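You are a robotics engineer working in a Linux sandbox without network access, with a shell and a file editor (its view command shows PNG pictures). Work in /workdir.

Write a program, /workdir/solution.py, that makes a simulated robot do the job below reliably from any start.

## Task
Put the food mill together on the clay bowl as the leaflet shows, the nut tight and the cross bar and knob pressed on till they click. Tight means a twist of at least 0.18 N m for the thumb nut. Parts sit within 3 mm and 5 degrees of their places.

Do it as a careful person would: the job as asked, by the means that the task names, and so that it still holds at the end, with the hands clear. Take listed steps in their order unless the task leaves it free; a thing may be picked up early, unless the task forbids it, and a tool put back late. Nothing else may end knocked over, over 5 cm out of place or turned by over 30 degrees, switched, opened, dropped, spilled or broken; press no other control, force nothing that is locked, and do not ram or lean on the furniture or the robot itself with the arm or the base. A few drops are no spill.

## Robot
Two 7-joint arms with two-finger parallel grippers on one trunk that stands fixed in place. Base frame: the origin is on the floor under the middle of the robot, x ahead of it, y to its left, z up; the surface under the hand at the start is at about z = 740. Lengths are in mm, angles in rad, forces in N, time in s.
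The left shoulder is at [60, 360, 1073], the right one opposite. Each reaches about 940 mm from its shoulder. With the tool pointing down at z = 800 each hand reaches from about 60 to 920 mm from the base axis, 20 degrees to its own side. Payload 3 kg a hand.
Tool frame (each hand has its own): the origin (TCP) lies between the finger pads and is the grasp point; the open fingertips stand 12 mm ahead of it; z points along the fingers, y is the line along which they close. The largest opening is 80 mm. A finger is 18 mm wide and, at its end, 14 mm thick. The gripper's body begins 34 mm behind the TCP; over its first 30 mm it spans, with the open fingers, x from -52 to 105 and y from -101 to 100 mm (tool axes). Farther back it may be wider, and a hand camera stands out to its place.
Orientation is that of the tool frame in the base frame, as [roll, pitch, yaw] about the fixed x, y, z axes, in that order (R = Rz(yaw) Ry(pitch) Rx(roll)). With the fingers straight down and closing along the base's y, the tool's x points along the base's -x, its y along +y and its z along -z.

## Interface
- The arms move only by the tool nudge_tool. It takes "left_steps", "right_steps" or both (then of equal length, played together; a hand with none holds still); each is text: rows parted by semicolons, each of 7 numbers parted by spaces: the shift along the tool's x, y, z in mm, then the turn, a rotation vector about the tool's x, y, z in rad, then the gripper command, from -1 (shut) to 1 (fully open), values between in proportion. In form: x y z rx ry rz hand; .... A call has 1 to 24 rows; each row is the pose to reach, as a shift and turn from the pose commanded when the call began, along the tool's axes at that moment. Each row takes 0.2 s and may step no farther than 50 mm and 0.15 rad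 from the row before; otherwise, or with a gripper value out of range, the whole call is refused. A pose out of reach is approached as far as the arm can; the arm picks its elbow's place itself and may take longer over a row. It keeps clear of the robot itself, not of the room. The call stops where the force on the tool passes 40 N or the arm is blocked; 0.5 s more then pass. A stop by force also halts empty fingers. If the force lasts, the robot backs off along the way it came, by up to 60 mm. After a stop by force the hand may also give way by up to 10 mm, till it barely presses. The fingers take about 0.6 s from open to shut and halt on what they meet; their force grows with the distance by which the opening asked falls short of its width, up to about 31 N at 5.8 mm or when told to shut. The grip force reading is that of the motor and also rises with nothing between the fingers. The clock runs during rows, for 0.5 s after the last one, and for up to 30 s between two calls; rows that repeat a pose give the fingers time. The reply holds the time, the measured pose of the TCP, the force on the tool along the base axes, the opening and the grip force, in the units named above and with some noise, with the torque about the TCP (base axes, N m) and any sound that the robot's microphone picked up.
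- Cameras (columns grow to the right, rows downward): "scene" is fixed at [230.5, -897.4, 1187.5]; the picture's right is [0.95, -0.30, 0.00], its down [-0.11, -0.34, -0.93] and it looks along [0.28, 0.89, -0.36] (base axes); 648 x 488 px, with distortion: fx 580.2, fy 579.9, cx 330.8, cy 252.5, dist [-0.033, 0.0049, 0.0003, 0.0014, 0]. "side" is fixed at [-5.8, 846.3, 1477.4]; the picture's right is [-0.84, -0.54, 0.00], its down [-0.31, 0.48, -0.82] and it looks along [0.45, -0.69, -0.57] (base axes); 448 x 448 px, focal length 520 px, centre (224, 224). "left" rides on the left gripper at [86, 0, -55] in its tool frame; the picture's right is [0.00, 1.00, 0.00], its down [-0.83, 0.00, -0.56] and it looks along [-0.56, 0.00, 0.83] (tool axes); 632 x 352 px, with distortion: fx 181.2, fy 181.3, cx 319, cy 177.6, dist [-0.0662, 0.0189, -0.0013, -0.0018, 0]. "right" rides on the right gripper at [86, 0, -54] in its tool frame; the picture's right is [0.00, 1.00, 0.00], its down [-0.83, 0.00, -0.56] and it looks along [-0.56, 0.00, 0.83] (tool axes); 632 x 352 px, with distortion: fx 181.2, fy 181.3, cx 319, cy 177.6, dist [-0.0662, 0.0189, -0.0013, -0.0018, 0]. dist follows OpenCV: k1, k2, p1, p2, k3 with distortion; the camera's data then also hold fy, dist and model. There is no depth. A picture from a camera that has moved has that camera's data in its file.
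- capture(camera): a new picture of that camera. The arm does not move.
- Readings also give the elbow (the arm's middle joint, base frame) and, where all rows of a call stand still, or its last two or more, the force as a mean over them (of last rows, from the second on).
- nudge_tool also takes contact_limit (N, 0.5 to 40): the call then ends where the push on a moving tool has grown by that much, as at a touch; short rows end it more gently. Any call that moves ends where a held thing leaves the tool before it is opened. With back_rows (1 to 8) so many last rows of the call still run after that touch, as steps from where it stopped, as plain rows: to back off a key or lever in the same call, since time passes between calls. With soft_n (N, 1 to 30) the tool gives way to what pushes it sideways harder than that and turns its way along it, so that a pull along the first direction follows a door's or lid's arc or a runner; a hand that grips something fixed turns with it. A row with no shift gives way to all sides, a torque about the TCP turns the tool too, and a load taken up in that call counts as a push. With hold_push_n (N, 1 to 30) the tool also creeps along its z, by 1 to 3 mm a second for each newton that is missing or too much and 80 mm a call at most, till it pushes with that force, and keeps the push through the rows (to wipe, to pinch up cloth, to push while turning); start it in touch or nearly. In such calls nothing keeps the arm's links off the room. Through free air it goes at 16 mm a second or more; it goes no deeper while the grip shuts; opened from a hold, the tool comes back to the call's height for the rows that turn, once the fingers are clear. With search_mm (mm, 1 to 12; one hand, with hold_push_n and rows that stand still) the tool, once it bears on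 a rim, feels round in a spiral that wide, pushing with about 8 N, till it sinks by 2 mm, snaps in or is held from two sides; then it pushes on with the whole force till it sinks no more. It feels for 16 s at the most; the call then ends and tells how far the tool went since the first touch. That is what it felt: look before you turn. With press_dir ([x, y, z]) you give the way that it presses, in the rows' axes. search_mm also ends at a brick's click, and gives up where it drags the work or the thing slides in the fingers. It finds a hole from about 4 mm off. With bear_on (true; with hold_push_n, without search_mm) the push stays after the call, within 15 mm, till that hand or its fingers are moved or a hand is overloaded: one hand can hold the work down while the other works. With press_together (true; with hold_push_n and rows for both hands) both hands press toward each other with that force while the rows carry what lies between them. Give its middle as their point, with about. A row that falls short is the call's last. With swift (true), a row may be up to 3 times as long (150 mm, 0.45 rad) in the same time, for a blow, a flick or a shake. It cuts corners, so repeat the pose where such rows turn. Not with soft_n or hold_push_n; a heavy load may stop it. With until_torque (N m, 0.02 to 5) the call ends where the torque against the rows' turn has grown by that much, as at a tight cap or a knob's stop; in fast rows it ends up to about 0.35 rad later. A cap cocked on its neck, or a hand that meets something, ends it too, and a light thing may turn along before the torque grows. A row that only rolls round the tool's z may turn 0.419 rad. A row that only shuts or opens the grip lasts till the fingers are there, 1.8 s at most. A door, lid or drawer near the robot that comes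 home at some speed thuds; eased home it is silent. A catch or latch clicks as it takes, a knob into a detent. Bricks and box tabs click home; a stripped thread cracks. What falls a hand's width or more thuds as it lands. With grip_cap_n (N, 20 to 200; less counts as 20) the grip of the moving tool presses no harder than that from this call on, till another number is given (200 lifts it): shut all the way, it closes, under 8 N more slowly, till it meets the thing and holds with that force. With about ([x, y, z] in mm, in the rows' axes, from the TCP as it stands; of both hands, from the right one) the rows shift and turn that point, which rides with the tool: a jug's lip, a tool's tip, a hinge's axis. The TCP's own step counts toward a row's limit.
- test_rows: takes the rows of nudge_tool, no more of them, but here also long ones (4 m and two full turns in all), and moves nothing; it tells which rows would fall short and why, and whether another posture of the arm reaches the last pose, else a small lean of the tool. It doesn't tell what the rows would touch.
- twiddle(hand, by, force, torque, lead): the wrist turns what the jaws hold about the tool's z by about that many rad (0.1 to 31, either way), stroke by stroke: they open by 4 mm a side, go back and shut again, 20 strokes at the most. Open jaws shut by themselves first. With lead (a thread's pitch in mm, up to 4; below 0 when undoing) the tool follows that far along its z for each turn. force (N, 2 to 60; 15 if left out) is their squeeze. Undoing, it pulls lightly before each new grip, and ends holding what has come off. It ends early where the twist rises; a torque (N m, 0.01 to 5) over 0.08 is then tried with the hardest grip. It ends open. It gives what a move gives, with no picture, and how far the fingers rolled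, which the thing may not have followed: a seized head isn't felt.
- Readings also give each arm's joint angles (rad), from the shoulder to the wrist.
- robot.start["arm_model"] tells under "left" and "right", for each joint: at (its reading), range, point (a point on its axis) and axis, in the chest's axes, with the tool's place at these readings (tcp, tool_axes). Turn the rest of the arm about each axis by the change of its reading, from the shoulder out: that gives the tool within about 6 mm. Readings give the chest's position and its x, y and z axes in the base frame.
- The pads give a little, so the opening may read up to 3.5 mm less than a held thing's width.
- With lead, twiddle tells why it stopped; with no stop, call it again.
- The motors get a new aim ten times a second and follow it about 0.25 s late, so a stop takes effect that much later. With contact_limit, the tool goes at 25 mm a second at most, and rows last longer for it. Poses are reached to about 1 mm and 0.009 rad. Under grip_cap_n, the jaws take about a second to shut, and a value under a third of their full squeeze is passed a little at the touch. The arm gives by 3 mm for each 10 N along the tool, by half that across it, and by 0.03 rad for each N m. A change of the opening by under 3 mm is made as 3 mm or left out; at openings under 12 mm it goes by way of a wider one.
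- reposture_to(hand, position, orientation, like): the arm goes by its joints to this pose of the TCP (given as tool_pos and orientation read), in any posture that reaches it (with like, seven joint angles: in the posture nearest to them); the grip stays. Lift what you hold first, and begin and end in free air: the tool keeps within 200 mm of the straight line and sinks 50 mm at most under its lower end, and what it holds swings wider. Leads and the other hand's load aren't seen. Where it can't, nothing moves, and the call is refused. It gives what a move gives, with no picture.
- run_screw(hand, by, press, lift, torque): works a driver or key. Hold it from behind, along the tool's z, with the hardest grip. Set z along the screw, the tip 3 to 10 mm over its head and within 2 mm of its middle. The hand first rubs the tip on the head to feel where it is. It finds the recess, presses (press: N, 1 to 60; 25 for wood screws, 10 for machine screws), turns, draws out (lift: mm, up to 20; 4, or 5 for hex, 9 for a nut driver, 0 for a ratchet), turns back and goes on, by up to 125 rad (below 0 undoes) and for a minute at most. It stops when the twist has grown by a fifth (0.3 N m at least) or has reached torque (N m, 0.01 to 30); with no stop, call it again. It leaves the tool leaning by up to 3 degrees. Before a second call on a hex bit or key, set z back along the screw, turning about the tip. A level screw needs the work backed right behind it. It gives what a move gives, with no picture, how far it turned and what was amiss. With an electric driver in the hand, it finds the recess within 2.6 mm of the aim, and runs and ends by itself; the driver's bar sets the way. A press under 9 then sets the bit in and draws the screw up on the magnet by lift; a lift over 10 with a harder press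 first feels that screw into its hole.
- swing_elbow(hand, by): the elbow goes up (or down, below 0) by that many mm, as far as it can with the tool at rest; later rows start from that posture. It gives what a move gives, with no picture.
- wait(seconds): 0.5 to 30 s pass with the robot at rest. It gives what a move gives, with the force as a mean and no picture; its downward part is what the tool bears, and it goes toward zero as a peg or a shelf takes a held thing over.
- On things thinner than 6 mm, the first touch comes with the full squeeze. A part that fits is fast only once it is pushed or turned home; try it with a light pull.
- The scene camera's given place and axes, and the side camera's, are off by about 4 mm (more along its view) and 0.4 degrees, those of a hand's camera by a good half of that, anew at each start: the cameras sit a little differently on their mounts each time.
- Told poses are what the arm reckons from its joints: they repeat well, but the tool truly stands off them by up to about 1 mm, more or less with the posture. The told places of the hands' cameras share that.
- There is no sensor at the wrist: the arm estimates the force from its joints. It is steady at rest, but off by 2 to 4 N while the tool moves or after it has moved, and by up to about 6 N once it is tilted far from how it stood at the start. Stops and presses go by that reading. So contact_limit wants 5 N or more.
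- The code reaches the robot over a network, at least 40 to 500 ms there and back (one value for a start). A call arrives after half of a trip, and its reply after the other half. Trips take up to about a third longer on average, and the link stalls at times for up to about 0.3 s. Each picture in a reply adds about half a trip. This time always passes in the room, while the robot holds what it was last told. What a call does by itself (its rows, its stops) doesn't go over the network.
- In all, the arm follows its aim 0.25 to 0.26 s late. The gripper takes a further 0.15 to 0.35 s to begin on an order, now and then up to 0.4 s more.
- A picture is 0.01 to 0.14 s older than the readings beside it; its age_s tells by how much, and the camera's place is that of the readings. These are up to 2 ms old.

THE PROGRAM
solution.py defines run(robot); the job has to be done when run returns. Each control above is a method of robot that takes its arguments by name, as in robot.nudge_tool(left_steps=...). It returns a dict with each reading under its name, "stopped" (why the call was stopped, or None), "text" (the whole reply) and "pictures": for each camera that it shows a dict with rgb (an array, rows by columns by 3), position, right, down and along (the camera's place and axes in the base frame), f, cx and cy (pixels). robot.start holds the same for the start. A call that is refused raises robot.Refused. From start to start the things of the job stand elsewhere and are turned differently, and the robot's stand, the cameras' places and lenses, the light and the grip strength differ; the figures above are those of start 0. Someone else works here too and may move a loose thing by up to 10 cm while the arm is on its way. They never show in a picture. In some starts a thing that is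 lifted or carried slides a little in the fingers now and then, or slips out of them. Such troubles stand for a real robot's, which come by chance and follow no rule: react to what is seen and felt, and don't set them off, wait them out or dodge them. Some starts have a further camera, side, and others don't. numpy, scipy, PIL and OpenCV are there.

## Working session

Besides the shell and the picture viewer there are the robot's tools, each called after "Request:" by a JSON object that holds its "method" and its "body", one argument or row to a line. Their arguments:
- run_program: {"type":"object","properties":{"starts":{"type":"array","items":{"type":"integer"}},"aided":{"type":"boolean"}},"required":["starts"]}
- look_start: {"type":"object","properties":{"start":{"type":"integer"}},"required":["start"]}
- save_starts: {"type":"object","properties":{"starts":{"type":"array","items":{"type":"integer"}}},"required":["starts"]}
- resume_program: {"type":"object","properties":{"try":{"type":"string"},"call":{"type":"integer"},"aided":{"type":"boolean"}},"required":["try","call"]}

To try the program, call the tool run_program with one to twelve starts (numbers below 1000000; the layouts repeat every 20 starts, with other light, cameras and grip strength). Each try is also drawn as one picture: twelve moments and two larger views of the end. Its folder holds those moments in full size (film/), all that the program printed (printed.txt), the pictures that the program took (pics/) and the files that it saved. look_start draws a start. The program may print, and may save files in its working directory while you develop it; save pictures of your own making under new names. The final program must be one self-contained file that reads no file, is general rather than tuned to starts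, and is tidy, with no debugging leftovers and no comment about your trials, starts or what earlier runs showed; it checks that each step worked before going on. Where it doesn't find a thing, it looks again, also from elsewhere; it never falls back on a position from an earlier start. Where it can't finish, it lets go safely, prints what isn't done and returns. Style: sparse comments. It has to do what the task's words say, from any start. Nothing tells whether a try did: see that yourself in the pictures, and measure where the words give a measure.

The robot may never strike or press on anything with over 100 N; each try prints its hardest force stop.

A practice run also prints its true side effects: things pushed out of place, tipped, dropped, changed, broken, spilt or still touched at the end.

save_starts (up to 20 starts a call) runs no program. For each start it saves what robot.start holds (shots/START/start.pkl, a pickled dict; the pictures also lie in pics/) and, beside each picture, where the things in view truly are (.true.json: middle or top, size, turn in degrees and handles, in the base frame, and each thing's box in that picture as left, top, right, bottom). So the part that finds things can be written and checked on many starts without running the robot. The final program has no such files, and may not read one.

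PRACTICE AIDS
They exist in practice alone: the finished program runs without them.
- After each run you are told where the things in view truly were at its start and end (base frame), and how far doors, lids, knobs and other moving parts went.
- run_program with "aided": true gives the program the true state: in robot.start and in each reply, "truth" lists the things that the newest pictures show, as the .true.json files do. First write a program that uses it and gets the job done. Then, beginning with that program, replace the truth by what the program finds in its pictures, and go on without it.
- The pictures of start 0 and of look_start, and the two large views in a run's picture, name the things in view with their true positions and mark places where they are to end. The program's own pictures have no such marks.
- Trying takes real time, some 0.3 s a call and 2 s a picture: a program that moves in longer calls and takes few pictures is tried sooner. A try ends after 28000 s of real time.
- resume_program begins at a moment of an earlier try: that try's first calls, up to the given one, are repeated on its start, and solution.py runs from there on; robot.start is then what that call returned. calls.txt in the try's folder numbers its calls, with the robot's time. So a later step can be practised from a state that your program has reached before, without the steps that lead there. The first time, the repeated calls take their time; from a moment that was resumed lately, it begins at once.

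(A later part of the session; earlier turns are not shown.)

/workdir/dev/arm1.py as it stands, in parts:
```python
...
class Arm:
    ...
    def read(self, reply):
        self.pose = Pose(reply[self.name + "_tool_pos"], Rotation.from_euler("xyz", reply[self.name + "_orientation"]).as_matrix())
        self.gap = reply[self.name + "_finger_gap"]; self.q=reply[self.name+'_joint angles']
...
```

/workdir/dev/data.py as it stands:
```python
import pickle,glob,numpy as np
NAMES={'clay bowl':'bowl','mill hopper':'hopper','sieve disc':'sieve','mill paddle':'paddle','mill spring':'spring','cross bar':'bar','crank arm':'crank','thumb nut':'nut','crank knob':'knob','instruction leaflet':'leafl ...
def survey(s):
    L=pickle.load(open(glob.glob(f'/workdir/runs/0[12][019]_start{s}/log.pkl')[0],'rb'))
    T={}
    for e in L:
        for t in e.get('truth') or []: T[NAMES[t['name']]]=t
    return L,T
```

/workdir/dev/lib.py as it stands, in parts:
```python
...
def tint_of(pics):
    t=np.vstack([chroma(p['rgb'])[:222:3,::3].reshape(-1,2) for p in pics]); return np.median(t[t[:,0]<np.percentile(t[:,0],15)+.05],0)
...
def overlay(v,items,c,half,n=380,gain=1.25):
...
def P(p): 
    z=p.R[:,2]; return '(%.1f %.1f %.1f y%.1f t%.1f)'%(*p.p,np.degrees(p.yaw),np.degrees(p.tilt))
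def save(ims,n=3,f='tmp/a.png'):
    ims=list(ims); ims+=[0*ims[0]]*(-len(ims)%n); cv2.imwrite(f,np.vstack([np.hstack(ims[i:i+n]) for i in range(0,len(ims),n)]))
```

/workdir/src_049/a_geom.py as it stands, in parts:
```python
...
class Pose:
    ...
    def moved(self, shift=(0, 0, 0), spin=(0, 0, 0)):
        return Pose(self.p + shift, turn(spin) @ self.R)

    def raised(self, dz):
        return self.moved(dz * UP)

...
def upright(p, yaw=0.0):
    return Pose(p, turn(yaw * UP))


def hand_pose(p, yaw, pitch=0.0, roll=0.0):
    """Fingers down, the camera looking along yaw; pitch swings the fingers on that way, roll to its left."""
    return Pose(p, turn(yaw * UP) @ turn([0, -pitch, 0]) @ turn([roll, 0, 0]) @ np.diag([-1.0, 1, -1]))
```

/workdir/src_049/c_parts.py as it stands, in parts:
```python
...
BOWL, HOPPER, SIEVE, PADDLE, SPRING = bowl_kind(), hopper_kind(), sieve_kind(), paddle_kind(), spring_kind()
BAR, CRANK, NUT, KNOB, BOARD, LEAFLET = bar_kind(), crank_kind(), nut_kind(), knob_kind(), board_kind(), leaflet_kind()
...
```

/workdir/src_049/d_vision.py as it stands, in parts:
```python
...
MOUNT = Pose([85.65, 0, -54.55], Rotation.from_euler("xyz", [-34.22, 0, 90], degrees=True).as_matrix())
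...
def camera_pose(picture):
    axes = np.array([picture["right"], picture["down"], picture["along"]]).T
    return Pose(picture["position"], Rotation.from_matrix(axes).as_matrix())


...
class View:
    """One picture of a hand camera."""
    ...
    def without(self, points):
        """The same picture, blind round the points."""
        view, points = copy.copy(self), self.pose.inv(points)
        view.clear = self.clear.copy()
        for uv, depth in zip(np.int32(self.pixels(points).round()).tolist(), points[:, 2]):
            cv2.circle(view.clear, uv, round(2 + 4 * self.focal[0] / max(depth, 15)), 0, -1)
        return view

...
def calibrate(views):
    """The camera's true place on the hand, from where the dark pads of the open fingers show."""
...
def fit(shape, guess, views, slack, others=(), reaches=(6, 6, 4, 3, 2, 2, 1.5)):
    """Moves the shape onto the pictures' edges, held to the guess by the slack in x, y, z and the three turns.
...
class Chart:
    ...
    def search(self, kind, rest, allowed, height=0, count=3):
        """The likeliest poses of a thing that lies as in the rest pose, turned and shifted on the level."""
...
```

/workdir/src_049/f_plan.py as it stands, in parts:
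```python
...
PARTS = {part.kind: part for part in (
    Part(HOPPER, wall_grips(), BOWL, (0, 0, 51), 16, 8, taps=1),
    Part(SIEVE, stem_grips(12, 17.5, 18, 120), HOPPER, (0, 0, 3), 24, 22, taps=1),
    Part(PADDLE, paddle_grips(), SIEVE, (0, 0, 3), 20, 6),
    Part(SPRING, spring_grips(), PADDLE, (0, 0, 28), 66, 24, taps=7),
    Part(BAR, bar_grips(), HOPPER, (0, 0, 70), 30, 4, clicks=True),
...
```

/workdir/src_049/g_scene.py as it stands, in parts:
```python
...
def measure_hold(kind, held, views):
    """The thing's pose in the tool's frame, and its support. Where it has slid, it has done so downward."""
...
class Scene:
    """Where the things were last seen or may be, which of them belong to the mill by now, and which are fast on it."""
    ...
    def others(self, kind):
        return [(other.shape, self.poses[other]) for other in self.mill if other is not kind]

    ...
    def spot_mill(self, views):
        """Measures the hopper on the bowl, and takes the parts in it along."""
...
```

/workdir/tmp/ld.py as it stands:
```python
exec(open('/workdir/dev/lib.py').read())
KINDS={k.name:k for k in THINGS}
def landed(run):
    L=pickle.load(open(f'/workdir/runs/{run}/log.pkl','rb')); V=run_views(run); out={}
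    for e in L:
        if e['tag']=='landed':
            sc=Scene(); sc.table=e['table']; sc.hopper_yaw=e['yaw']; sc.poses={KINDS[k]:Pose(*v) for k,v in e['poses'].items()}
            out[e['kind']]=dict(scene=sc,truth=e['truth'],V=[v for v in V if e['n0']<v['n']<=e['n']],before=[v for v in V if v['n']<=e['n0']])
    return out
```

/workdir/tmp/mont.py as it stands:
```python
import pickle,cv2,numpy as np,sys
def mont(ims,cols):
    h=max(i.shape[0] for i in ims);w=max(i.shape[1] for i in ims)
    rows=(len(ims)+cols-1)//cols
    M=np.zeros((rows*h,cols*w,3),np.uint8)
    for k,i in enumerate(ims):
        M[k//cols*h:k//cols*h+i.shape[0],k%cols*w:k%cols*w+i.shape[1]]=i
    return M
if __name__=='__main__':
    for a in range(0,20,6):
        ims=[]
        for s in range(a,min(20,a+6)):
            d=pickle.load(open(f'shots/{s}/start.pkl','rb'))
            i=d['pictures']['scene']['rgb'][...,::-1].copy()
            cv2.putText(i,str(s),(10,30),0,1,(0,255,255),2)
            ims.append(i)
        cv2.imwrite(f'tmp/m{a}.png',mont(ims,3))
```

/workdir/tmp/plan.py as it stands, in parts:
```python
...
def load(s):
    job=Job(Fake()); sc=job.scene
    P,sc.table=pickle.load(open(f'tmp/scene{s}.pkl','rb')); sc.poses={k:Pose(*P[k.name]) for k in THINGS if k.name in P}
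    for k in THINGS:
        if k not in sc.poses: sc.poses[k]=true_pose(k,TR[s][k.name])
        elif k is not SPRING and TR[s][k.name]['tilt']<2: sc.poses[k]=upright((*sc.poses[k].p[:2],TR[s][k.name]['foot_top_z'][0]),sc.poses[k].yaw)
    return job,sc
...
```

```bash
cd /workdir && cat dev/lib.py; cat runs/049_start114/pics/593_right.json; echo; cat tmp/l3.py; cat dev/land.py; ls runs | tail -50 | tr '\n' ' '
```

```text
import sys,pickle,glob,time
sys.path[:0]=['/workdir/dev','/workdir/tmp']
from data import *
from mont import mont
for f in sorted(glob.glob('/workdir/src/*.py')): exec(compile(open(f).read(),f,'exec'))
np.set_printoptions(precision=2,suppress=True,linewidth=200)
def tint_of(pics):
    t=np.vstack([chroma(p['rgb'])[:222:3,::3].reshape(-1,2) for p in pics]); return np.median(t[t[:,0]<np.percentile(t[:,0],15)+.05],0)
def views_of(L,mounts=None):
    out=[]
    for cam in ('left','right'):
        E=[e for e in L if e['cam']==cam and 'p' in e]
        if not E: continue
        tint=tint_of([e['pic'] for e in E])
        bias=np.median([(camera_pose(e['pic'])@MOUNT.inv).p-e['p'] for e in E],0)
        for e in E:
            v=View(e['pic'],(camera_pose(e['pic'])@MOUNT.inv).moved(-bias),mounts[cam] if mounts else MOUNT,e['gap'],tint); v.cam=cam; v.tag=e['tag']; out.append(v)
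    return out
def overlay(v,items,c,half,n=380,gain=1.25):
    u,w=v.project(np.array(c,float)); h=half*181/max(v.pose.inv(c)[2],20); s=n/2/h
    im=cv2.warpAffine(np.ascontiguousarray(v.rgb[...,::-1]),np.array([[-1/s,0,u+h],[0,-1/s,w+h]]),(n,n),flags=cv2.INTER_CUBIC|cv2.WARP_INVERSE_MAP)
    im=np.clip(im*gain,0,255).astype(np.uint8)
    for sh,pose in items:
        P,T,ok=sh.edges(pose.inv(v.pose.p)); P=pose(P[ok])
        if len(P): P=P[v.sees(P)]
        for a,b in v.project(P): cv2.circle(im,(int(round((u+h-a)*s)),int(round((w+h-b)*s))),1,(0,0,255),-1)
    return im
def label(im,t): cv2.putText(im,t,(4,16),0,.5,(0,255,255),1); return im

def cviews(L):
    V=views_of(L); M={c:calibrate([v for v in V if v.cam==c and v.gap>79]) for c in {v.cam for v in V}}
    return views_of(L,M)
def gsolve(f,D,items,reaches,free=(0,1,5),log=True):
    """items: list of [pose, views]"""
    n=len(D); m=len(free)
    for reach in reaches:
        N=n+m*len(items); H=np.eye(N)*.02; G=np.zeros(N); sh=f(**D); alts=[f(**{**D,k:D[k]+1e-4}) for k in D]; rr=[]
        for i,(pose,V) in enumerate(items):
            idx=np.r_[0:n,n+m*i:n+m*i+m]
            for v in V:
                eye=pose.inv(v.pose.p); P,T,ok=sh.edges(eye); ok&=v.sees(pose(P))
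                if ok.sum()<5: continue
                W=pose(P[ok]); uv=v.project(W); t=unit(v.project(pose(P[ok]+.1*T[ok]))-uv); nn=np.c_[t[:,1],-t[:,0]]
                off,w=v.find_edges(uv,nn,reach); w=w/(1+(off/(reach/4))**2); J=[]
                for a in alts:
                    P2=a.edges(eye)[0]; J.append(((v.project(pose(P2[ok]))-uv)*nn).sum(1)/1e-4 if len(P2)==len(P) else 0*off)
                for k in free:
                    e=np.zeros(6); e[k]=1e-5; J.append(((v.project(pose.moved(e[:3],e[3:])(P[ok]))-uv)*nn).sum(1)/1e-5)
                J=np.array(J).T; H[np.ix_(idx,idx)]+=J.T@(J*w[:,None]); G[idx]+=J.T@(w*off); rr+=list(off[w>.1])
        x=np.linalg.solve(H,G)
        for i,k in enumerate(D): D[k]+=x[i]
        for i,it in enumerate(items): e=np.zeros(6); e[list(free)]=x[n+m*i:n+m*i+m]; it[0]=it[0].moved(e[:3],e[3:])
    if log: print({k:round(float(v),2) for k,v in D.items()},'res %.2f'%np.median(np.abs(rr)))
def tpose(t,z=740): return upright((*t['centre'][:2],z),np.radians(t['yaw']))
def run_views(run):
    L=pickle.load(open(f'/workdir/runs/{run}/log.pkl','rb')); cal=L[-1]['arms']; out=[]
    for e in L:
        if e['tag']!='pic': continue
        m,b,t=cal[e['cam']]
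        class Lazy(dict):
            def __missing__(s,k,e=e,m=m,b=b,t=t):
                s['v']=View(e['pic'],(camera_pose(e['pic'])@MOUNT.inv).moved(-b),Pose(m,MOUNT.R),e['gap'],t); return s['v']
        d=Lazy(e); d['T']={NAMES[t['name']]:t for t in e.get('truth') or []}; out.append(d)
    return out
def pic_views(run):
    """views by call number, rebuilt from pics/ and log.txt"""
    import json,re,functools
    from PIL import Image
    d=f'/workdir/runs/{run}'
    calls=[int(l.split()[0]) for l in open(d+'/calls.txt') if l.strip().endswith('capture')]
    files=[f for f in sorted(glob.glob(d+'/pics/*.png')) if not f.split('/')[-1].startswith('000')]
    rows=[(int(m[1]),m[2],vec(*map(float,m[3].split())),float(m[4])) for m in re.finditer(r'\. +[\d.]+ #(\d+) (\w) n\d+ \(([-\d. ]+) y.*? gap ([\d.]+)',open(d+'/log.txt').read())]
    E={}
    for n,f in zip(calls,files):
        cam=f.split('_')[-1][:-4]; r=[r for r in rows if r[0]<n and r[1]==cam[0]][-1]
        E[n]=dict(cam=cam,f=f,p=r[2],gap=r[3],pic=json.load(open(f[:-3]+'json')))
    def full(e): return {**e['pic'],'rgb':np.array(Image.open(e['f']).convert('RGB'))}
    cal={}
    for cam in ('left','right'):
        S=[e for e in E.values() if e['cam']==cam][:5]
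        bias=np.median([(camera_pose(e['pic'])@MOUNT.inv).p-e['p'] for e in S],0); tint=tint_of([full(e) for e in S])
        mk=lambda e,m,bias=bias,tint=tint: View(full(e),(camera_pose(e['pic'])@MOUNT.inv).moved(-bias),m,e['gap'],tint)
        cal[cam]=(mk,calibrate([mk(e,MOUNT) for e in S]))
    return functools.cache(lambda n: cal[E[n]['cam']][0](E[n],cal[E[n]['cam']][1])),list(E)
def note(*a): pass
def P(p): 
    z=p.R[:,2]; return '(%.1f %.1f %.1f y%.1f t%.1f)'%(*p.p,np.degrees(p.yaw),np.degrees(p.tilt))
def save(ims,n=3,f='tmp/a.png'):
    ims=list(ims); ims+=[0*ims[0]]*(-len(ims)%n); cv2.imwrite(f,np.vstack([np.hstack(ims[i:i+n]) for i in range(0,len(ims),n)]))
{"position": [364.5, -94.8, 1008.5], "right": [0.1192, 0.9929, -0.0006], "down": [0.8207, -0.0982, 0.5628], "along": [0.5588, -0.0677, -0.8266], "f": 181.2, "cx": 319.0, "cy": 177.6, "fy": 181.3, "dist": [-0.0662, 0.0189, -0.0013, -0.0018, 0], "model": "radial", "age_s": 0.036}
exec(open('/workdir/tmp/ld.py').read())
R={}
def note(tag,k,r,p=None,*a): R[k]=(r,p)
for run in sys.argv[1:]:
  for k,d in landed(run).items():
    t=d['truth'][k]; sc=d['scene']; kind=KINDS[k]
    c=np.array(t['centre'],float)
    sc.poses[kind]=upright((*c[:2]+(12,-9),740)); ok=sc.spot(kind,[v['v'] for v in d['V'][:3]]); r,p=R[kind]
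    if p is None: print(run,k,'none'); continue
    b=p(kind.bulk); e=p(kind.middle)-c
    print(run,k,ok,'%.2f'%r,'tilt %.0f/%s'%(np.degrees(p.tilt),t['tilt']),'z %.0f..%.0f/%s'%(kind.lowest(p),b[:,2].max(),t['foot_top_z']),'err %.1f'%norm(e[:2]),'<<<' if not ok or abs(np.degrees(p.tilt)-t['tilt'])>8 or abs(kind.lowest(p)-t['foot_top_z'][0])>4 else '',flush=True)
FAKE=[]; _cloud=Scene.cloud
def cloud(self, near=None, without=(), poses=None):
    return np.vstack([_cloud(self,near,without,poses)]+FAKE)
DROP_RANGE=(45,190)
def run(robot):
    job=JOB[0]=_Job(Spy(robot)); sc=job.scene; F=open('x.txt','w')
    try:
        job.require(BOWL,HOPPER); sc.hopper_yaw=job.choose_hopper_yaw()
        mill={BOWL: upright(sc.poses[BOWL].p, sc.hopper_yaw)}
        for kind,part in PARTS.items(): mill[kind]=mill[part.base]@part.seat
        order=list(PARTS); Scene.cloud=cloud
        Scene.seats=lambda self,part:[mill[part.kind]@upright((0,0,0),2*math.pi*k/part.kind.turns) for k in range(part.kind.turns)]
        for kind in reversed(order):
            part=PARTS[kind]; FAKE[:]=[mill[k](k.bulk) for k in order[:order.index(kind)]]
            try:
                _,arm,tool,grip,goal=job.approach(part)
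                job.grasp(kind,arm,tool,grip); arm.load=part; arm.move(arm.aim.raised(25),6)
                top=np.vstack(FAKE+[mill[BOWL](BOWL.bulk)])[:,2].max()
                job.travel(arm,(goal@arm.held.inv).raised(35 if on_table(goal) else max(part.lead,top-goal.p[2])+26))
                print(kind.name,'not dropped',file=F,flush=True); job.put_aside(arm)
            except Slip:
                arm=[a for a in job.arms if a.lost][0]; z=(arm.pose@arm.held).p[2]-TABLE; n0=NCALL[0]
                sc.poses[kind]=arm.pose@arm.held
                if sc.over_bowl(sc.poses[kind]): print(kind.name,'over bowl',file=F,flush=True); break
                job.look_for_lost(arm)
                if kind not in sc.poses: job.survey()
                t=TRUTH[kind.name]
                try: o=job.plan(part); p='plan %.1f %s'%(o.cost,'relay' if on_table(o.goal) else 'direct')
                except (Trouble,KeyError) as e: p='NOPLAN'
                LOG.append(dict(tag='landed',kind=kind.name,n0=n0,n=NCALL[0],truth=dict(TRUTH),poses={k.name:(v.p,v.R) for k,v in sc.poses.items()},table=sc.table,yaw=sc.hopper_yaw))
                print('%-6s from %3.0f | tilt %3s z %s r %.0f |'%(kind.name,z,t['tilt'],[int(v) for v in t['foot_top_z']],norm(np.array(t['centre'][:2])-mill[BOWL].p[:2])),
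                      ('seen tilt %.0f d %.0f'%(math.degrees(sc.poses[kind].tilt),norm(sc.poses[kind](kind.middle)-t['centre'])) if kind in sc.poses else 'NOT FOUND'),p,file=F,flush=True)
            except Trouble as e:
                print(kind.name,'trouble',e,file=F,flush=True); job.clear_hands()
    finally:
        pickle.dump(LOG+[dict(tag='cal',arms={a.name:(a.mount.p,a.bias,a.tint) for a in job.arms})],open('log.pkl','wb'))
036_start42 037_start43 037_start45 037_start48 037_start50 037_start51 038_start52 038_start53 038_start54 038_start58 038_start59 039_start54 039_start60 039_start61 039_start62 039_start64 040_start62 041_start65 041_start66 041_start67 041_start68 042_start70 042_start71 042_start72 042_start73 042_start74 043_start75 043_start76 043_start77 043_start78 043_start79 044_start65 045_start65 046_start65 047_start66 048_start80 048_start81 048_start82 048_start83 048_start84 049_start100 049_start101 049_start102 049_start113 049_start114 050_start114 050_start85 050_start86 050_start87 050_start88 
```

```bash
cd /workdir && python3 - <<'EOF'
import glob,re,collections
out=collections.defaultdict(list)
for f in sorted(glob.glob('runs/*/log.txt')):
    L=[l for l in open(f) if not l.startswith('      .')]
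    for i,l in enumerate(L):
        m=re.search(r' SLIP (\w+) \(([-\d.]+) ([-\d.]+) ([-\d.]+)',l)
        if m:
            k=m.group(1); inj=any('INJECT' in x for x in L[max(0,i-3):i])
            nx=[x for x in L[i+1:i+30] if re.search(r'(search|inspect) '+k,x)]
            t=re.search(r'TRUE\((.*)\)',nx[0]).group(1) if nx and 'TRUE' in nx[0] else '?'
            out[k].append((f.split('/')[1],'inj' if inj else 'NAT',m.group(2),m.group(3),m.group(4),t))
for k,v in out.items():
    print(k,len(v))
    for x in v: print('   ',*x)
EOF
```

```text
spring 22
    026_start0 NAT 390.5 -120.2 840.1 368.0 -164.0 743 y151 t74
    032_start46 NAT 698.4 -160.0 811.1 699.0 -179.0 740 y4 t0
    038_start58 NAT 456.1 -49.5 790.5 366.0 -156.0 737 y-87 t90
    038_start58 NAT 411.0 -195.9 774.5 395.0 -188.0 736 y79 t90
    039_start54 NAT 454.1 -51.0 910.7 443.0 -30.0 796 y129 t53
    041_start66 inj 686.5 -115.8 865.2 620.0 -188.0 740 y-133 t90
    041_start67 inj 580.8 -49.3 788.8 570.0 56.0 736 y-27 t90
    041_start68 inj 443.6 -91.0 821.3 425.0 -108.0 747 y73 t0
    042_start70 inj 647.9 48.4 903.2 602.0 32.0 737 y78 t90
    042_start71 inj 458.9 -377.5 878.9 457.0 -377.0 740 y62 t0
    042_start72 inj 644.2 -138.4 901.5 643.0 -218.0 740 y32 t0
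    042_start73 inj 721.1 -82.9 900.6 702.0 -107.0 740 y44 t90
    043_start77 inj 373.9 -89.4 879.9 416.0 -87.0 744 y-87 t90
    043_start78 inj 440.3 -86.1 902.2 437.0 -99.0 755 y176 t90
    043_start79 inj 568.4 -141.9 901.0 481.0 -259.0 747 y-154 t0
    048_start81 inj 491.0 142.3 894.6 328.0 70.0 736 y118 t90
    048_start82 inj 511.9 -282.9 791.6 472.0 -322.0 747 y-81 t90
    048_start84 inj 432.7 -32.9 786.6 370.0 -4.0 740 y-15 t180
    050_start85 inj 514.2 -33.6 856.6 534.0 -36.0 740 y-78 t0
    050_start86 inj 697.3 -168.2 803.5 698.0 -205.0 740 y6 t0
    050_start87 inj 604.4 -54.2 828.4 591.0 -59.0 740 y25 t0
    050_start88 inj 468.6 -66.8 840.8 483.0 -36.0 740 y-32 t0
bar 22
    026_start0 NAT 490.9 -138.2 885.8 490.0 -140.0 755 y-98 t0
    026_start16 NAT 472.6 -150.2 899.7 461.0 -177.0 755 y-87 t0
    030_start1 NAT 414.3 -84.5 775.0 414.0 -84.0 755 y-97 t0
    038_start52 NAT 478.5 -119.1 775.3 477.0 -119.0 755 y-91 t0
    039_start64 NAT 572.1 -65.9 791.4 551.0 -105.0 755 y-86 t0
    041_start66 inj 601.5 -133.2 885.8 603.0 -177.0 740 y-76 t180
    041_start67 inj 666.4 -149.7 841.9 673.0 -174.0 740 y-87 t0
    041_start68 inj 528.3 -166.3 885.4 515.0 -178.0 755 y-89 t0
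    042_start70 inj 461.2 -2.0 903.3 413.0 -49.0 755 y-89 t0
    042_start71 inj 446.6 -133.1 902.5 438.0 -152.0 755 y-87 t0
    042_start72 inj 535.6 28.1 912.0 526.0 -38.0 740 y-85 t26
    042_start73 inj 490.1 -78.2 901.3 491.0 -94.0 755 y-91 t180
    042_start74 inj 490.0 -203.1 902.4 491.0 -243.0 755 y-93 t0
    043_start75 inj 508.3 -189.7 901.1 494.0 -222.0 755 y-91 t0
    043_start77 inj 500.3 -17.1 902.1 453.0 -76.0 755 y-81 t0
    043_start78 inj 548.6 -45.7 878.2 553.0 -45.0 755 y-95 t0
    043_start79 inj 576.0 -64.9 901.5 554.0 -99.0 755 y-78 t0
    048_start81 inj 500.5 56.9 904.6 468.0 42.0 740 y-36 t0
    048_start84 inj 604.8 -8.9 886.9 602.0 -34.0 740 y-89 t0
    050_start85 inj 491.6 -102.9 861.4 493.0 -112.0 740 y-78 t0
    050_start86 inj 639.7 -57.6 909.6 603.0 -108.0 740 y-39 t0
    050_start87 inj 673.8 -170.7 834.0 671.0 -193.0 740 y-91 t0
knob 13
    026_start0 NAT 579.3 -154.3 800.2 599.0 -221.0 734 y-23 t81
    030_start26 NAT 688.8 -238.0 771.9 730.0 -265.0 729 y146 t80
    042_start70 inj 544.6 -57.4 913.9 535.0 -77.0 740 y13 t0
    042_start71 inj 563.0 -129.6 912.8 572.0 -182.0 740 y-105 t0
    042_start72 inj 660.5 -146.0 913.0 673.0 -192.0 740 y61 t0
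    042_start73 inj 602.1 -192.1 887.6 605.0 -193.0 740 y-28 t0
    042_start74 inj 546.3 -452.9 913.6 544.0 -517.0 735 y25 t80
    043_start75 inj 337.9 -132.2 912.3 328.0 -141.0 740 y138 t0
    043_start76 inj 591.7 -342.2 911.4 582.0 -377.0 740 y-38 t0
    043_start77 inj 538.2 -122.6 888.7 539.0 -122.0 740 y106 t0
    043_start78 inj 514.2 -147.1 913.3 492.0 -215.0 731 y149 t80
    043_start79 inj 571.1 -294.1 912.3 537.0 -337.0 740 y-124 t0
    050_start85 inj 643.2 -212.8 776.7 632.0 -267.0 740 y-159 t0
sieve 20
    026_start4 NAT 552.0 119.0 786.7 552.0 119.0 740 y-58 t0
    030_start1 NAT 328.1 330.4 821.6 330.0 329.0 740 y-92 t0
    032_start42 NAT 342.9 299.1 765.9 342.0 300.0 740 y179 t0
    038_start52 NAT 454.5 314.3 826.3 456.0 313.0 740 y-78 t0
    038_start54 NAT 378.1 179.7 831.4 378.0 179.0 740 y112 t0
    041_start65 inj 417.0 148.6 889.1 405.0 150.0 740 y-100 t0
    041_start66 inj 474.2 49.7 860.8 466.0 51.0 740 y180 t0
    041_start67 inj 548.5 323.9 845.4 517.0 346.0 740 y114 t0
    041_start68 inj 469.3 214.2 858.5 425.0 257.0 740 y-94 t0
    042_start70 inj 379.2 320.0 885.6 371.0 321.0 740 y18 t0
    042_start71 inj 402.2 305.8 885.2 403.0 307.0 740 y14 t0
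    042_start72 inj 509.6 246.3 899.4 495.0 278.0 740 y-122 t0
    042_start73 inj 439.7 267.1 884.7 441.0 267.0 740 y76 t0
    043_start77 inj 486.4 382.8 885.4 487.0 384.0 740 y-83 t0
    043_start78 inj 693.1 252.8 885.5 694.0 253.0 740 y-158 t0
    048_start80 inj 448.5 163.8 902.5 385.0 317.0 716 y53 t160
    048_start81 inj 380.6 307.6 860.6 357.0 319.0 740 y-84 t0
    048_start82 inj 454.1 200.0 845.0 414.0 247.0 737 y-157 t16
    048_start83 inj 677.8 174.7 896.9 665.0 462.0 740 y-127 t0
    048_start84 inj 496.5 130.9 825.2 496.0 132.0 740 y-56 t0
nut 17
    026_start4 NAT 724.5 -50.5 866.7 ?
    031_start26 NAT 789.0 -341.2 787.8 808.0 -373.0 735 y-26 t90
    032_start46 NAT 786.7 -271.3 790.2 793.0 -304.0 740 y-92 t0
    041_start68 inj 474.5 -137.5 824.6 459.0 -107.0 747 y121 t180
    042_start70 inj 413.1 -260.8 910.5 413.0 -263.0 740 y59 t0
    042_start71 inj 400.8 -387.8 910.4 427.0 -414.0 735 y-109 t90
    042_start72 inj 560.9 -283.2 909.9 562.0 -283.0 740 y67 t0
    042_start73 inj 363.2 -171.8 909.2 305.0 -196.0 740 y-129 t0
    042_start74 inj 636.0 -199.0 909.8 649.0 -218.0 740 y158 t0
    043_start76 inj 645.2 -193.3 909.0 654.0 -237.0 740 y-117 t0
    043_start77 inj 686.7 -145.0 885.4 689.0 -145.0 740 y94 t0
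    043_start78 inj 649.1 10.1 910.0 685.0 -61.0 740 y5 t180
    043_start79 inj 735.4 -129.6 910.0 739.0 -194.0 740 y-7 t0
    048_start81 inj 624.3 7.5 849.0 633.0 -34.0 740 y148 t0
    048_start84 inj 710.2 38.9 885.0 698.0 -51.0 740 y-45 t180
    048_start84 NAT 440.6 70.7 771.5 439.0 70.0 740 y21 t0
    050_start85 inj 567.2 -201.7 790.1 552.0 -235.0 740 y73 t0
paddle 19
    030_start1 NAT 550.3 -3.4 843.4 556.0 -3.0 740 y123 t0
    041_start65 inj 618.7 -13.2 896.4 618.0 -41.0 740 y-86 t0
    041_start65 NAT 350.3 207.1 792.9 334.0 210.0 740 y-165 t0
    041_start66 inj 769.3 62.1 845.4 786.0 53.0 740 y-178 t0
    041_start67 inj 636.5 24.3 881.8 626.0 30.0 740 y-67 t0
    041_start68 inj 627.1 -89.2 895.0 626.0 -122.0 740 y39 t0
    042_start70 inj 653.9 -1.5 885.6 678.0 24.0 740 y-62 t0
    042_start71 inj 569.1 -55.6 896.4 577.0 -94.0 740 y-95 t0
    042_start72 inj 617.7 -48.6 884.9 669.0 -133.0 683 y69 t116
    042_start73 inj 650.0 16.1 896.0 705.0 -14.0 740 y23 t0
    043_start78 inj 579.9 154.2 894.4 606.0 125.0 740 y-114 t0
    048_start81 inj 549.8 8.0 895.0 550.0 -2.0 740 y107 t0
    048_start82 inj 410.5 22.9 891.2 387.0 15.0 740 y45 t0
    048_start83 inj 723.9 39.9 895.8 844.0 0.0 683 y25 t116
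    048_start84 inj 693.1 -345.1 789.3 666.0 -386.0 740 y-137 t0
    050_start85 inj 640.6 -31.1 896.9 648.0 -79.0 740 y-88 t0
    050_start86 inj 835.6 37.3 833.2 876.0 23.0 740 y156 t0
    050_start87 inj 606.4 22.2 881.2 592.0 20.0 740 y-103 t0
    050_start88 inj 626.5 -134.2 871.9 627.0 -147.0 740 y32 t0
hopper 14
    030_start24 NAT 765.7 406.2 845.0 725.0 400.7 740 y-51 t0
    031_start26 NAT 637.3 287.7 839.8 654.0 274.5 740 y-155 t0
    041_start65 inj 604.5 263.9 841.9 601.9 280.6 740 y162 t0
    041_start67 inj 712.3 305.4 844.0 726.4 357.8 740 y78 t0
    041_start68 inj 659.8 286.4 841.2 703.8 289.6 740 y177 t0
    042_start70 inj 691.1 370.3 842.8 688.8 403.8 740 y-120 t0
    042_start71 inj 563.7 275.9 842.3 636.6 310.8 740 y-154 t0
    042_start72 inj 663.7 323.2 842.9 700.4 385.2 740 y-145 t0
    043_start78 inj 667.1 386.5 842.4 670.9 404.4 740 y-80 t0
    048_start80 inj 507.7 256.0 843.8 523.1 270.9 740 y-135 t0
    048_start81 inj 596.9 344.5 842.0 619.0 371.6 740 y176 t0
    048_start82 inj 669.1 186.6 842.8 640.4 221.9 740 y157 t0
    048_start83 inj 877.0 308.8 842.5 882.7 373.9 740 y-16 t0
    048_start84 inj 745.1 309.3 840.9 755.9 394.6 740 y-53 t0
crank 19
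    030_start24 NAT 660.3 -316.2 760.1 661.5 -315.5 740 y174 t0
    032_start46 NAT 655.6 -122.9 766.6 656.5 -121.8 740 y-25 t0
    041_start68 inj 416.1 94.4 839.1 379.8 99.4 740 y22 t0
    042_start70 inj 375.3 105.0 879.7 376.5 107.0 740 y48 t0
    042_start71 inj 269.2 -51.4 879.0 271.1 -47.4 740 y-85 t0
    042_start72 inj 351.6 -28.2 902.1 343.2 -39.8 747 y45 t0
    042_start73 inj 421.3 -57.8 900.9 380.4 -74.8 755 y-68 t0
    042_start74 inj 448.6 -264.0 882.9 448.9 -262.4 747 y-122 t9
    043_start75 inj 571.7 -378.6 904.5 562.7 -341.2 740 y-36 t0
    043_start76 inj 472.1 -418.9 900.6 455.0 -440.8 740 y-23 t0
    043_start77 inj 513.6 -259.8 902.1 513.4 -260.9 740 y-173 t0
    043_start78 inj 608.6 -185.3 901.8 623.2 -248.7 740 y-64 t0
    043_start79 inj 688.8 -311.2 901.7 680.4 -333.9 740 y121 t0
    048_start81 inj 367.5 216.2 887.8 346.8 220.1 740 y17 t0
    048_start82 inj 635.7 -23.2 844.7 680.9 -48.6 740 y95 t0
    048_start84 inj 740.1 -72.5 801.6 740.5 -120.8 740 y-155 t0
    048_start84 NAT 740.7 -122.1 761.2 741.0 -122.8 740 y-157 t0
    050_start85 inj 482.7 -42.1 865.6 457.4 -63.2 740 y134 t0
    050_start87 inj 575.1 -78.7 793.6 568.8 -53.1 739 y-10 t90
```

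```bash
cd /workdir && cat > tmp/k1.py <<'EOF'
exec(open('/workdir/dev/lib.py').read())
import json
from PIL import Image
d='/workdir/runs/049_start114/pics/'
def pic(n,cam='right'):
    f=d+'%03d_%s'%(n,cam); return {**json.load(open(f+'.json')),'rgb':np.array(Image.open(f+'.png').convert('RGB'))}
S=[pic(n) for n in (16,18,21,24,26)]
tint=tint_of(S)
m,b,t=pickle.load(open('/workdir/runs/050_start114/log.pkl','rb'))[-1]['arms']['right']
mk=lambda p,mount,gap: View(p,(camera_pose(p)@MOUNT.inv).moved(-b),mount,gap,tint)
mount=calibrate([mk(p,MOUNT,80) for p in S]); print(mount.p,m,b)
def note(*a): print('   ',*[P(x) if isinstance(x,Pose) else x.name if isinstance(x,Kind) else [(round(y,2) if isinstance(y,float) else P(y)) for y in x] if isinstance(x,tuple) else x for x in a])
ims=[]
for ns in ((593,595,597),(636,638,640),(706,708,710),(749,751,753),(836,838,840),(878,880,882)):
    V=[mk(pic(n),mount,30.2) for n in ns]
    held=hand_pose((0,0,28),0).inv
    s,held=measure_hold(KNOB,held,V)
    V=[v.without((v.tool@held)(KNOB.bulk)) for v in V]
    sc=Scene(); mill={BOWL:upright((456,-5,740),np.radians(-93))}
    for k,p in PARTS.items(): mill[k]=mill[p.base]@p.seat
    mill[NUT]=mill[NUT].raised(-6); del mill[KNOB]
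    sc.poses=mill; sc.mill=list(mill); sc.spot_mill(V)
    c0=sc.poses[CRANK]; out=[]
    for dy in np.arange(-.12,.121,.03):
        s,p=fit(CRANK.shape,c0@upright((0,0,0),dy),V,(0.7,0.7,0.3,.003,.003,.05),sc.others(CRANK),(4,3,2,2,1.5))
        out.append((s,p)); print('      dy %.2f s %.2f'%(dy,s),P(p),p((68,0,0)))
    print(ns,'last tool',P(V[-1].tool),(V[-1].tool@held).p)
    p=max(out,key=first)[1]
    ims+=[overlay(v,[(CRANK.shape,p)],p((50,0,10)),45) for v in V[-2:]]
save(ims,4)
EOF
python3 tmp/k1.py
```

```text
[ 85.9   -1.05 -54.45] [ 85.9   -1.05 -54.45] [ 1.03  0.26 -0.1 ]
    hold knob (-0.0 0.0 28.0 y0.0 t180.0) [0.77, '(-0.1 -0.0 28.2 y61.1 t179.8)'] [0.77, '(-0.0 -0.1 28.2 y148.2 t179.8)']
    mill hopper 0.5054179806931579 (458.5 -6.5 792.1 y-97.1 t0.3)
      dy -0.12 s 0.44 (458.1 -5.3 872.1 y-103.6 t0.1) [442.08 -71.35 872.24]
      dy -0.09 s 0.38 (457.7 -6.0 872.0 y-101.8 t0.1) [443.74 -72.54 872.02]
      dy -0.06 s 0.34 (457.9 -5.8 871.9 y-100.9 t0.0) [444.96 -72.53 871.91]
      dy -0.03 s 0.31 (458.1 -5.7 871.9 y-100.7 t0.0) [445.42 -72.48 871.93]
      dy 0.00 s 0.26 (458.0 -6.0 872.0 y-99.5 t0.0) [446.81 -73.08 871.98]
      dy 0.03 s 0.23 (458.1 -6.4 872.0 y-98.7 t0.0) [447.86 -73.58 871.96]
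      dy 0.06 s 0.21 (458.2 -6.6 872.0 y-98.1 t0.0) [448.68 -73.95 872.01]
      dy 0.09 s 0.17 (458.3 -6.2 872.0 y-96.2 t0.0) [450.89 -73.78 871.98]
      dy 0.12 s 0.13 (458.1 -6.6 872.0 y-93.3 t0.0) [454.21 -74.49 872.02]
(593, 595, 597) last tool (452.5 -73.4 945.6 y166.1 t179.8) [452.62 -73.34 917.39]
    hold knob (0.0 0.0 28.0 y0.0 t179.9) [0.78, '(0.3 -0.1 28.2 y-21.7 t179.5)'] [0.77, '(0.1 -0.2 28.3 y-62.2 t179.1)']
    mill hopper 0.5067066113579707 (458.5 -6.5 792.1 y-97.1 t0.2)
      dy -0.12 s 0.43 (457.9 -5.6 872.2 y-103.4 t0.1) [442.2  -71.7  872.33]
      dy -0.09 s 0.43 (457.7 -5.4 872.2 y-102.8 t0.1) [442.65 -71.66 872.36]
      dy -0.06 s 0.35 (457.7 -5.4 871.9 y-100.8 t0.0) [445.   -72.15 871.93]
      dy -0.03 s 0.30 (458.1 -5.3 872.0 y-100.2 t0.0) [445.98 -72.23 871.95]
      dy 0.00 s 0.26 (457.8 -6.0 872.0 y-99.3 t0.0) [446.76 -73.11 871.97]
      dy 0.03 s 0.23 (458.1 -6.1 872.0 y-98.2 t0.0) [448.38 -73.37 871.99]
      dy 0.06 s 0.21 (458.2 -6.1 872.0 y-97.7 t0.0) [449.06 -73.51 872.03]
      dy 0.09 s 0.17 (458.3 -6.6 872.1 y-96.4 t0.0) [450.72 -74.14 872.08]
      dy 0.12 s 0.12 (457.8 -6.6 872.0 y-90.1 t0.0) [457.66 -74.57 872.03]
(636, 638, 640) last tool (452.3 -72.5 946.1 y-163.9 t179.7) [452.   -72.47 917.89]
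    hold knob (0.1 0.0 28.0 y0.0 t179.7) [0.77, '(-0.1 0.1 27.9 y30.6 t179.8)'] [0.77, '(0.1 0.1 27.8 y53.9 t179.4)']
    mill hopper 0.5055582275460132 (458.7 -6.3 792.1 y-97.1 t0.1)
      dy -0.12 s 0.43 (458.4 -5.1 872.3 y-103.6 t0.1) [442.45 -71.22 872.39]
      dy -0.09 s 0.35 (457.9 -5.7 872.0 y-101.5 t0.0) [444.3  -72.3  871.97]
      dy -0.06 s 0.33 (459.0 -5.7 871.9 y-101.9 t0.0) [444.91 -72.2  871.92]
      dy -0.03 s 0.32 (458.5 -5.9 871.9 y-101.3 t0.0) [445.22 -72.63 871.87]
      dy 0.00 s 0.26 (457.8 -6.1 871.9 y-98.6 t0.0) [447.63 -73.34 871.92]
      dy 0.03 s 0.24 (458.0 -6.3 872.0 y-98.2 t0.0) [448.3  -73.57 871.96]
      dy 0.06 s 0.19 (458.0 -6.7 872.0 y-96.5 t0.0) [450.28 -74.29 871.96]
      dy 0.09 s 0.18 (458.1 -6.5 872.0 y-95.5 t0.0) [451.56 -74.19 871.98]
      dy 0.12 s 0.13 (458.2 -6.0 872.0 y-90.3 t0.0) [457.94 -73.97 872.  ]
(706, 708, 710) last tool (453.0 -73.2 944.8 y-58.5 t179.7) [453.09 -73.03 916.89]
    hold knob (0.1 0.0 28.0 y0.0 t179.9) [0.7, '(0.7 -0.0 27.9 y-9.0 t179.4)'] [0.66, '(0.2 -0.2 28.3 y-36.0 t178.1)']
    mill hopper 0.521415494343741 (458.8 -6.1 792.1 y-97.1 t0.0)
      dy -0.12 s 0.42 (458.2 -5.2 872.2 y-103.4 t0.1) [442.44 -71.32 872.34]
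      dy -0.09 s 0.41 (458.4 -5.3 872.2 y-103.4 t0.1) [442.64 -71.46 872.33]
      dy -0.06 s 0.34 (458.4 -5.1 871.9 y-101.5 t0.0) [444.83 -71.74 871.91]
      dy -0.03 s 0.31 (458.2 -5.4 871.9 y-100.8 t0.0) [445.45 -72.22 871.91]
      dy 0.00 s 0.25 (457.9 -5.8 871.9 y-98.6 t0.0) [447.79 -73.09 871.88]
      dy 0.03 s 0.23 (458.1 -5.9 871.9 y-98.2 t0.0) [448.47 -73.23 871.93]
      dy 0.06 s 0.19 (458.2 -6.2 872.0 y-96.8 t0.0) [450.08 -73.76 871.95]
      dy 0.09 s 0.17 (458.3 -6.2 872.0 y-95.3 t0.0) [452.1  -73.87 871.98]
      dy 0.12 s 0.12 (458.3 -5.6 872.0 y-90.6 t0.0) [457.57 -73.61 871.98]
(749, 751, 753) last tool (452.5 -72.8 945.2 y-42.0 t179.9) [451.78 -72.89 917.27]
    hold knob (0.0 0.0 28.0 y0.0 t179.9) [0.79, '(0.1 -0.1 27.0 y-52.3 t179.7)'] [0.81, '(0.1 -0.1 27.0 y118.6 t179.5)']
    mill hopper 0.5150510231900753 (458.7 -6.2 792.4 y-96.9 t0.1)
      dy -0.12 s 0.48 (458.8 -4.8 872.6 y-104.0 t0.1) [442.32 -70.75 872.72]
      dy -0.09 s 0.43 (458.3 -4.8 872.4 y-102.6 t0.1) [443.54 -71.22 872.42]
      dy -0.06 s 0.39 (458.3 -4.9 872.3 y-101.8 t0.0) [444.43 -71.46 872.28]
      dy -0.03 s 0.31 (458.5 -4.8 872.3 y-101.0 t0.0) [445.5  -71.54 872.31]
      dy 0.00 s 0.24 (458.3 -6.1 872.3 y-98.9 t0.0) [447.82 -73.24 872.3 ]
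      dy 0.03 s 0.22 (458.5 -6.1 872.3 y-98.6 t0.0) [448.28 -73.31 872.32]
      dy 0.06 s 0.20 (458.5 -6.3 872.4 y-97.7 t0.0) [449.4  -73.74 872.39]
      dy 0.09 s 0.17 (458.4 -6.1 872.4 y-95.8 t0.0) [451.62 -73.73 872.36]
      dy 0.12 s 0.12 (458.3 -6.4 872.4 y-90.8 t0.0) [457.32 -74.36 872.38]
(836, 838, 840) last tool (453.7 -72.2 944.7 y-37.1 t179.9) [453.59 -72.21 917.62]
    hold knob (-0.2 0.0 28.0 y0.0 t179.6) [0.74, '(0.4 -0.1 27.1 y121.0 t179.9)'] [0.69, '(-0.0 -0.3 27.3 y178.3 t178.8)']
    mill hopper 0.49868593762943353 (459.0 -5.9 792.0 y-96.9 t0.4)
      dy -0.12 s 0.56 (458.8 -4.7 872.2 y-102.0 t0.1) [444.73 -71.26 872.36]
      dy -0.09 s 0.56 (458.8 -4.7 872.2 y-102.0 t0.1) [444.74 -71.26 872.36]
      dy -0.06 s 0.56 (458.8 -4.7 872.2 y-101.9 t0.1) [444.77 -71.25 872.35]
      dy -0.03 s 0.34 (458.4 -5.3 871.9 y-98.9 t0.0) [447.88 -72.45 871.85]
      dy 0.00 s 0.33 (458.3 -5.2 871.9 y-98.4 t0.0) [448.39 -72.5  871.84]
      dy 0.03 s 0.32 (458.4 -5.3 871.9 y-97.8 t0.0) [449.08 -72.63 871.9 ]
      dy 0.06 s 0.25 (458.3 -5.2 871.9 y-95.8 t0.0) [451.41 -72.87 871.89]
      dy 0.09 s 0.24 (458.3 -6.0 871.9 y-95.7 t0.0) [451.59 -73.62 871.93]
      dy 0.12 s 0.18 (458.5 -5.8 871.9 y-94.1 t0.0) [453.64 -73.59 871.93]
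(878, 880, 882) last tool (453.5 -72.5 944.6 y9.5 t179.6) [453.05 -72.53 917.49]
```

```bash
cd /workdir && cat >> tmp/k1.py <<'EOF'
EOF
sed -i 's/^for ns in .*$/for ns in ((274,276,278),(288,290),(576,578)):/; s/^    s,held=measure_hold.*$//; s/^    V=\[v.without.*$//; s/np.arange(-.12,.121,.03)/np.arange(-.24,.241,.06)/' tmp/k1.py && python3 tmp/k1.py; grep -v '^      \.' runs/050_start114/log.txt | sed -n 88,137p | cut -c1-200
```

```text
[ 85.9   -1.05 -54.45] [ 85.9   -1.05 -54.45] [ 1.03  0.26 -0.1 ]
    mill hopper 0.5459301717795287 (456.9 -2.9 792.1 y-95.4 t0.4)
      dy -0.24 s 0.13 (457.8 -3.2 872.2 y-110.1 t0.0) [434.42 -67.02 872.18]
      dy -0.18 s 0.15 (457.3 -3.8 872.2 y-106.4 t0.0) [438.11 -69.05 872.2 ]
      dy -0.12 s 0.18 (457.6 -3.0 872.3 y-103.4 t0.0) [441.84 -69.15 872.29]
      dy -0.06 s 0.22 (458.1 -3.1 872.3 y-99.9 t0.0) [446.43 -70.13 872.26]
      dy 0.00 s 0.42 (457.7 -2.0 872.3 y-96.1 t0.1) [450.42 -69.56 872.26]
      dy 0.06 s 0.35 (457.1 -2.0 872.0 y-94.1 t0.1) [452.25 -69.8  871.99]
      dy 0.12 s 0.24 (456.8 -2.7 872.1 y-91.2 t0.0) [455.3  -70.69 872.08]
      dy 0.18 s 0.14 (456.1 -3.4 872.1 y-86.6 t0.0) [460.15 -71.27 872.1 ]
      dy 0.24 s 0.11 (455.9 -2.7 872.0 y-82.4 t0.0) [464.94 -70.12 872.01]
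(274, 276, 278) last tool (457.3 -0.9 928.3 y129.0 t179.7) [457.3   -1.   900.28]
    mill hopper 0.5588792389580921 (457.2 -2.8 792.2 y-95.6 t0.1)
      dy -0.24 s 0.13 (457.3 -2.7 872.2 y-109.3 t0.0) [434.82 -66.87 872.19]
      dy -0.18 s 0.14 (457.6 -3.8 872.1 y-107.1 t0.0) [437.58 -68.82 872.07]
      dy -0.12 s 0.15 (457.6 -3.2 872.2 y-103.6 t0.0) [441.6  -69.27 872.17]
      dy -0.06 s 0.21 (458.5 -2.9 872.2 y-98.5 t0.0) [448.46 -70.15 872.25]
      dy 0.00 s 0.38 (458.0 -2.2 872.2 y-95.8 t0.0) [451.05 -69.84 872.18]
      dy 0.06 s 0.38 (457.4 -2.2 872.1 y-94.8 t0.0) [451.74 -70.01 872.07]
      dy 0.12 s 0.30 (456.9 -2.9 872.1 y-92.5 t0.0) [453.98 -70.85 872.08]
      dy 0.18 s 0.19 (456.5 -2.7 872.1 y-88.7 t0.0) [458.07 -70.72 872.08]
      dy 0.24 s 0.11 (456.7 -2.7 872.1 y-82.9 t0.0) [465.08 -70.22 872.1 ]
(288, 290) last tool (480.3 -29.6 978.7 y43.5 t178.5) [480.81 -29.17 950.67]
    mill hopper 0.562752757413051 (458.4 -6.5 792.3 y-97.1 t0.2)
      dy -0.24 s 0.17 (459.4 -7.3 872.4 y-110.7 t0.0) [435.38 -70.96 872.42]
      dy -0.18 s 0.32 (459.1 -6.4 872.3 y-105.1 t0.0) [441.41 -72.02 872.32]
      dy -0.12 s 0.37 (459.6 -5.8 872.3 y-104.3 t0.0) [442.79 -71.71 872.26]
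      dy -0.06 s 0.45 (459.5 -6.6 872.3 y-102.7 t0.0) [444.57 -72.96 872.33]
      dy 0.00 s 0.26 (457.3 -6.2 872.2 y-98.5 t0.0) [447.19 -73.46 872.15]
      dy 0.06 s 0.25 (458.5 -6.4 872.3 y-98.4 t0.0) [448.53 -73.69 872.26]
      dy 0.12 s 0.16 (458.3 -6.6 872.3 y-94.6 t0.0) [452.89 -74.42 872.26]
      dy 0.18 s 0.09 (458.0 -6.2 872.2 y-85.1 t0.0) [463.91 -73.96 872.23]
      dy 0.24 s 0.09 (458.3 -6.7 872.3 y-82.9 t0.0) [466.62 -74.22 872.28]
(576, 578) last tool (457.6 -37.2 978.3 y-1.0 t170.2) [452.88 -37.13 950.73]
 470.0 #266 inspect crank 0.60 0.88 (457.0 -5.1 871.3 y-89.9 t0.0,0.0) (457.0 -5.8 871.6 y-90.2 t-0.5,-1.2)  TRUE(457.0 -7.3 869 y-90 t1)
 470.0 #266 options nut 117 [[2.10 right] [2.10 right]] 
 485.8 #274 search nut 1.08 (646.9 -218.4 740.2 y0.0 t-0.3,0.2)  TRUE(647.0 -218.0 740 y158 t0)
 489.9 #277 grasp nut (646.8 -218.3 754.2 y-30.0 t-0.3,0.2)  TRUE(647.0 -218.0 740 y158 t0)
 505.5 #287 hold nut (0.1 0.0 13.4 y-30.0 t0.0,-0.0) [0.83 (-0.1 0.0 13.5 y-30.0 t1.3,-0.1)] [0.83 (0.1 -0.0 13.5 y-30.0 t1.5,-0.4)] 
 505.5 #287 mill hopper 0.60 (456.0 -7.2 792.1 y-90.4 t0.4,0.4)  TRUE(456.5 -6.7 791 y-91 t0)
 505.5 #287 refine paddle 0.43 (456.1 -7.1 798.0 y-90.0 t0.2,0.1)  TRUE(457.0 -6.0 797 y90 t0)
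 505.5 #287 seat nut (456.5 -7.0 886.0 y74.6 t0.0,0.0) (456.3 -7.3 899.5 y44.6 t-0.8,-1.0)  TRUE(458.0 -5.0 916 y-127 t0)
 513.3 #292 down nut [0.00 0.00 0.00] -0.62  TRUE(458.0 -5.0 916 y-127 t0)
 519.1 #298 mill hopper 0.54 (456.2 -7.2 792.3 y-90.5 t0.3,0.3)  TRUE(456.5 -6.7 791 y-91 t0)
 519.1 #298 inspect nut 0.73 1.62 (456.6 -6.9 886.2 y74.5 t0.0,0.0) (457.1 -6.8 885.8 y74.5 t-1.0,-0.3)  TRUE(457.0 -6.0 885 y-127 t0)
 548.2 #315 stroke 1 [0.01 0.00] 12.90 
 554.9 #320 stroke 2 [0.01 0.05] 12.90 
 561.4 #325 stroke 3 [-0.01 0.01] 12.90 
 568.6 #330 stroke 4 [-0.01 0.00] 12.90 
 575.1 #335 stroke 5 [0.01 0.01] 12.90 
 581.7 #340 stroke 6 [0.01 0.02] 12.90 
 588.5 #345 stroke 7 [0.01 -0.00] 12.90 
 596.0 #350 stroke 8 [-0.02 -0.01] 12.90 
 602.6 #355 stroke 9 [0.03 0.01] 12.90 
 609.2 #360 stroke 10 [0.01 0.02] 12.90 
 615.6 #365 stroke 11 [0.01 -0.01] 12.90 
 622.5 #370 stroke 12 [-0.02 0.00] 12.90 
 629.4 #375 stroke 13 [-0.01 -0.00] 12.90 
 636.5 #380 stroke 14 [0.01 0.02] 12.90 
 643.3 #385 stroke 15 [0.01 0.01] 12.90 
 649.7 #390 stroke 16 [0.09 0.09] 12.90 
 656.1 #395 stroke 17 [-0.01 0.01] 12.90 
 662.8 #400 stroke 18 [-0.03 -0.03] 12.90 
 669.9 #405 stroke 19 [-0.01 0.02] 12.90 
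 676.5 #410 stroke 20 [0.03 0.05] 12.90 
 683.2 #415 stroke 21 [0.03 0.06] 12.90 
 690.0 #420 stroke 22 [0.01 0.01] 12.90 
 696.6 #425 stroke 23 [-0.01 -0.01] 12.90 
 703.5 #430 stroke 24 [0.01 0.00] 12.90 
 710.7 #435 stroke 25 [0.02 0.03] 12.90 
 717.4 #440 stroke 26 [0.00 0.03] 12.90 
 724.3 #445 stroke 27 [0.07 -0.03] 12.90 
 729.7 #449 stroke 28 [0.16] 13.30 
 754.4 #471 stroke 31 [-0.04 -0.07 -0.05 -0.07 -0.02 -0.02] 6.80 
 767.6 #485 stroke 32 [-0.08 -0.04 -0.07 0.10 0.34] 6.80 
 783.6 #500 stroke 33 [0.07 0.09 0.08 0.14 0.16 0.17 0.14 -0.07] 12.90 
 791.9 #508 stroke 34 [0.20 0.26 0.27 0.30] 13.70 
 799.6 #514 stroke 35 [0.17 0.36] 13.70 
 808.0 #520 stroke 36 [0.16 0.38] 13.70 
 823.9 #527 elbow right [181.90 -414.20 1370.90] 
 834.5 #530 elbow right [-4.00 -291.10 1386.10] 
 841.6 #534 mill hopper 0.66 (458.1 -8.5 792.4 y-91.1 t0.3,0.1)  TRUE(458.5 -7.7 791 y-91 t0)
 841.6 #534 inspect nut 0.72 1.58 (458.6 -8.3 880.2 y73.9 t0.0,0.0) (459.2 -8.8 879.8 y73.9 t-1.3,-0.5)  TRUE(460.0 -9.0 879 y95 t0)
 841.6 #534 options knob 167 [[2.10 right] [2.10 right]] 
```

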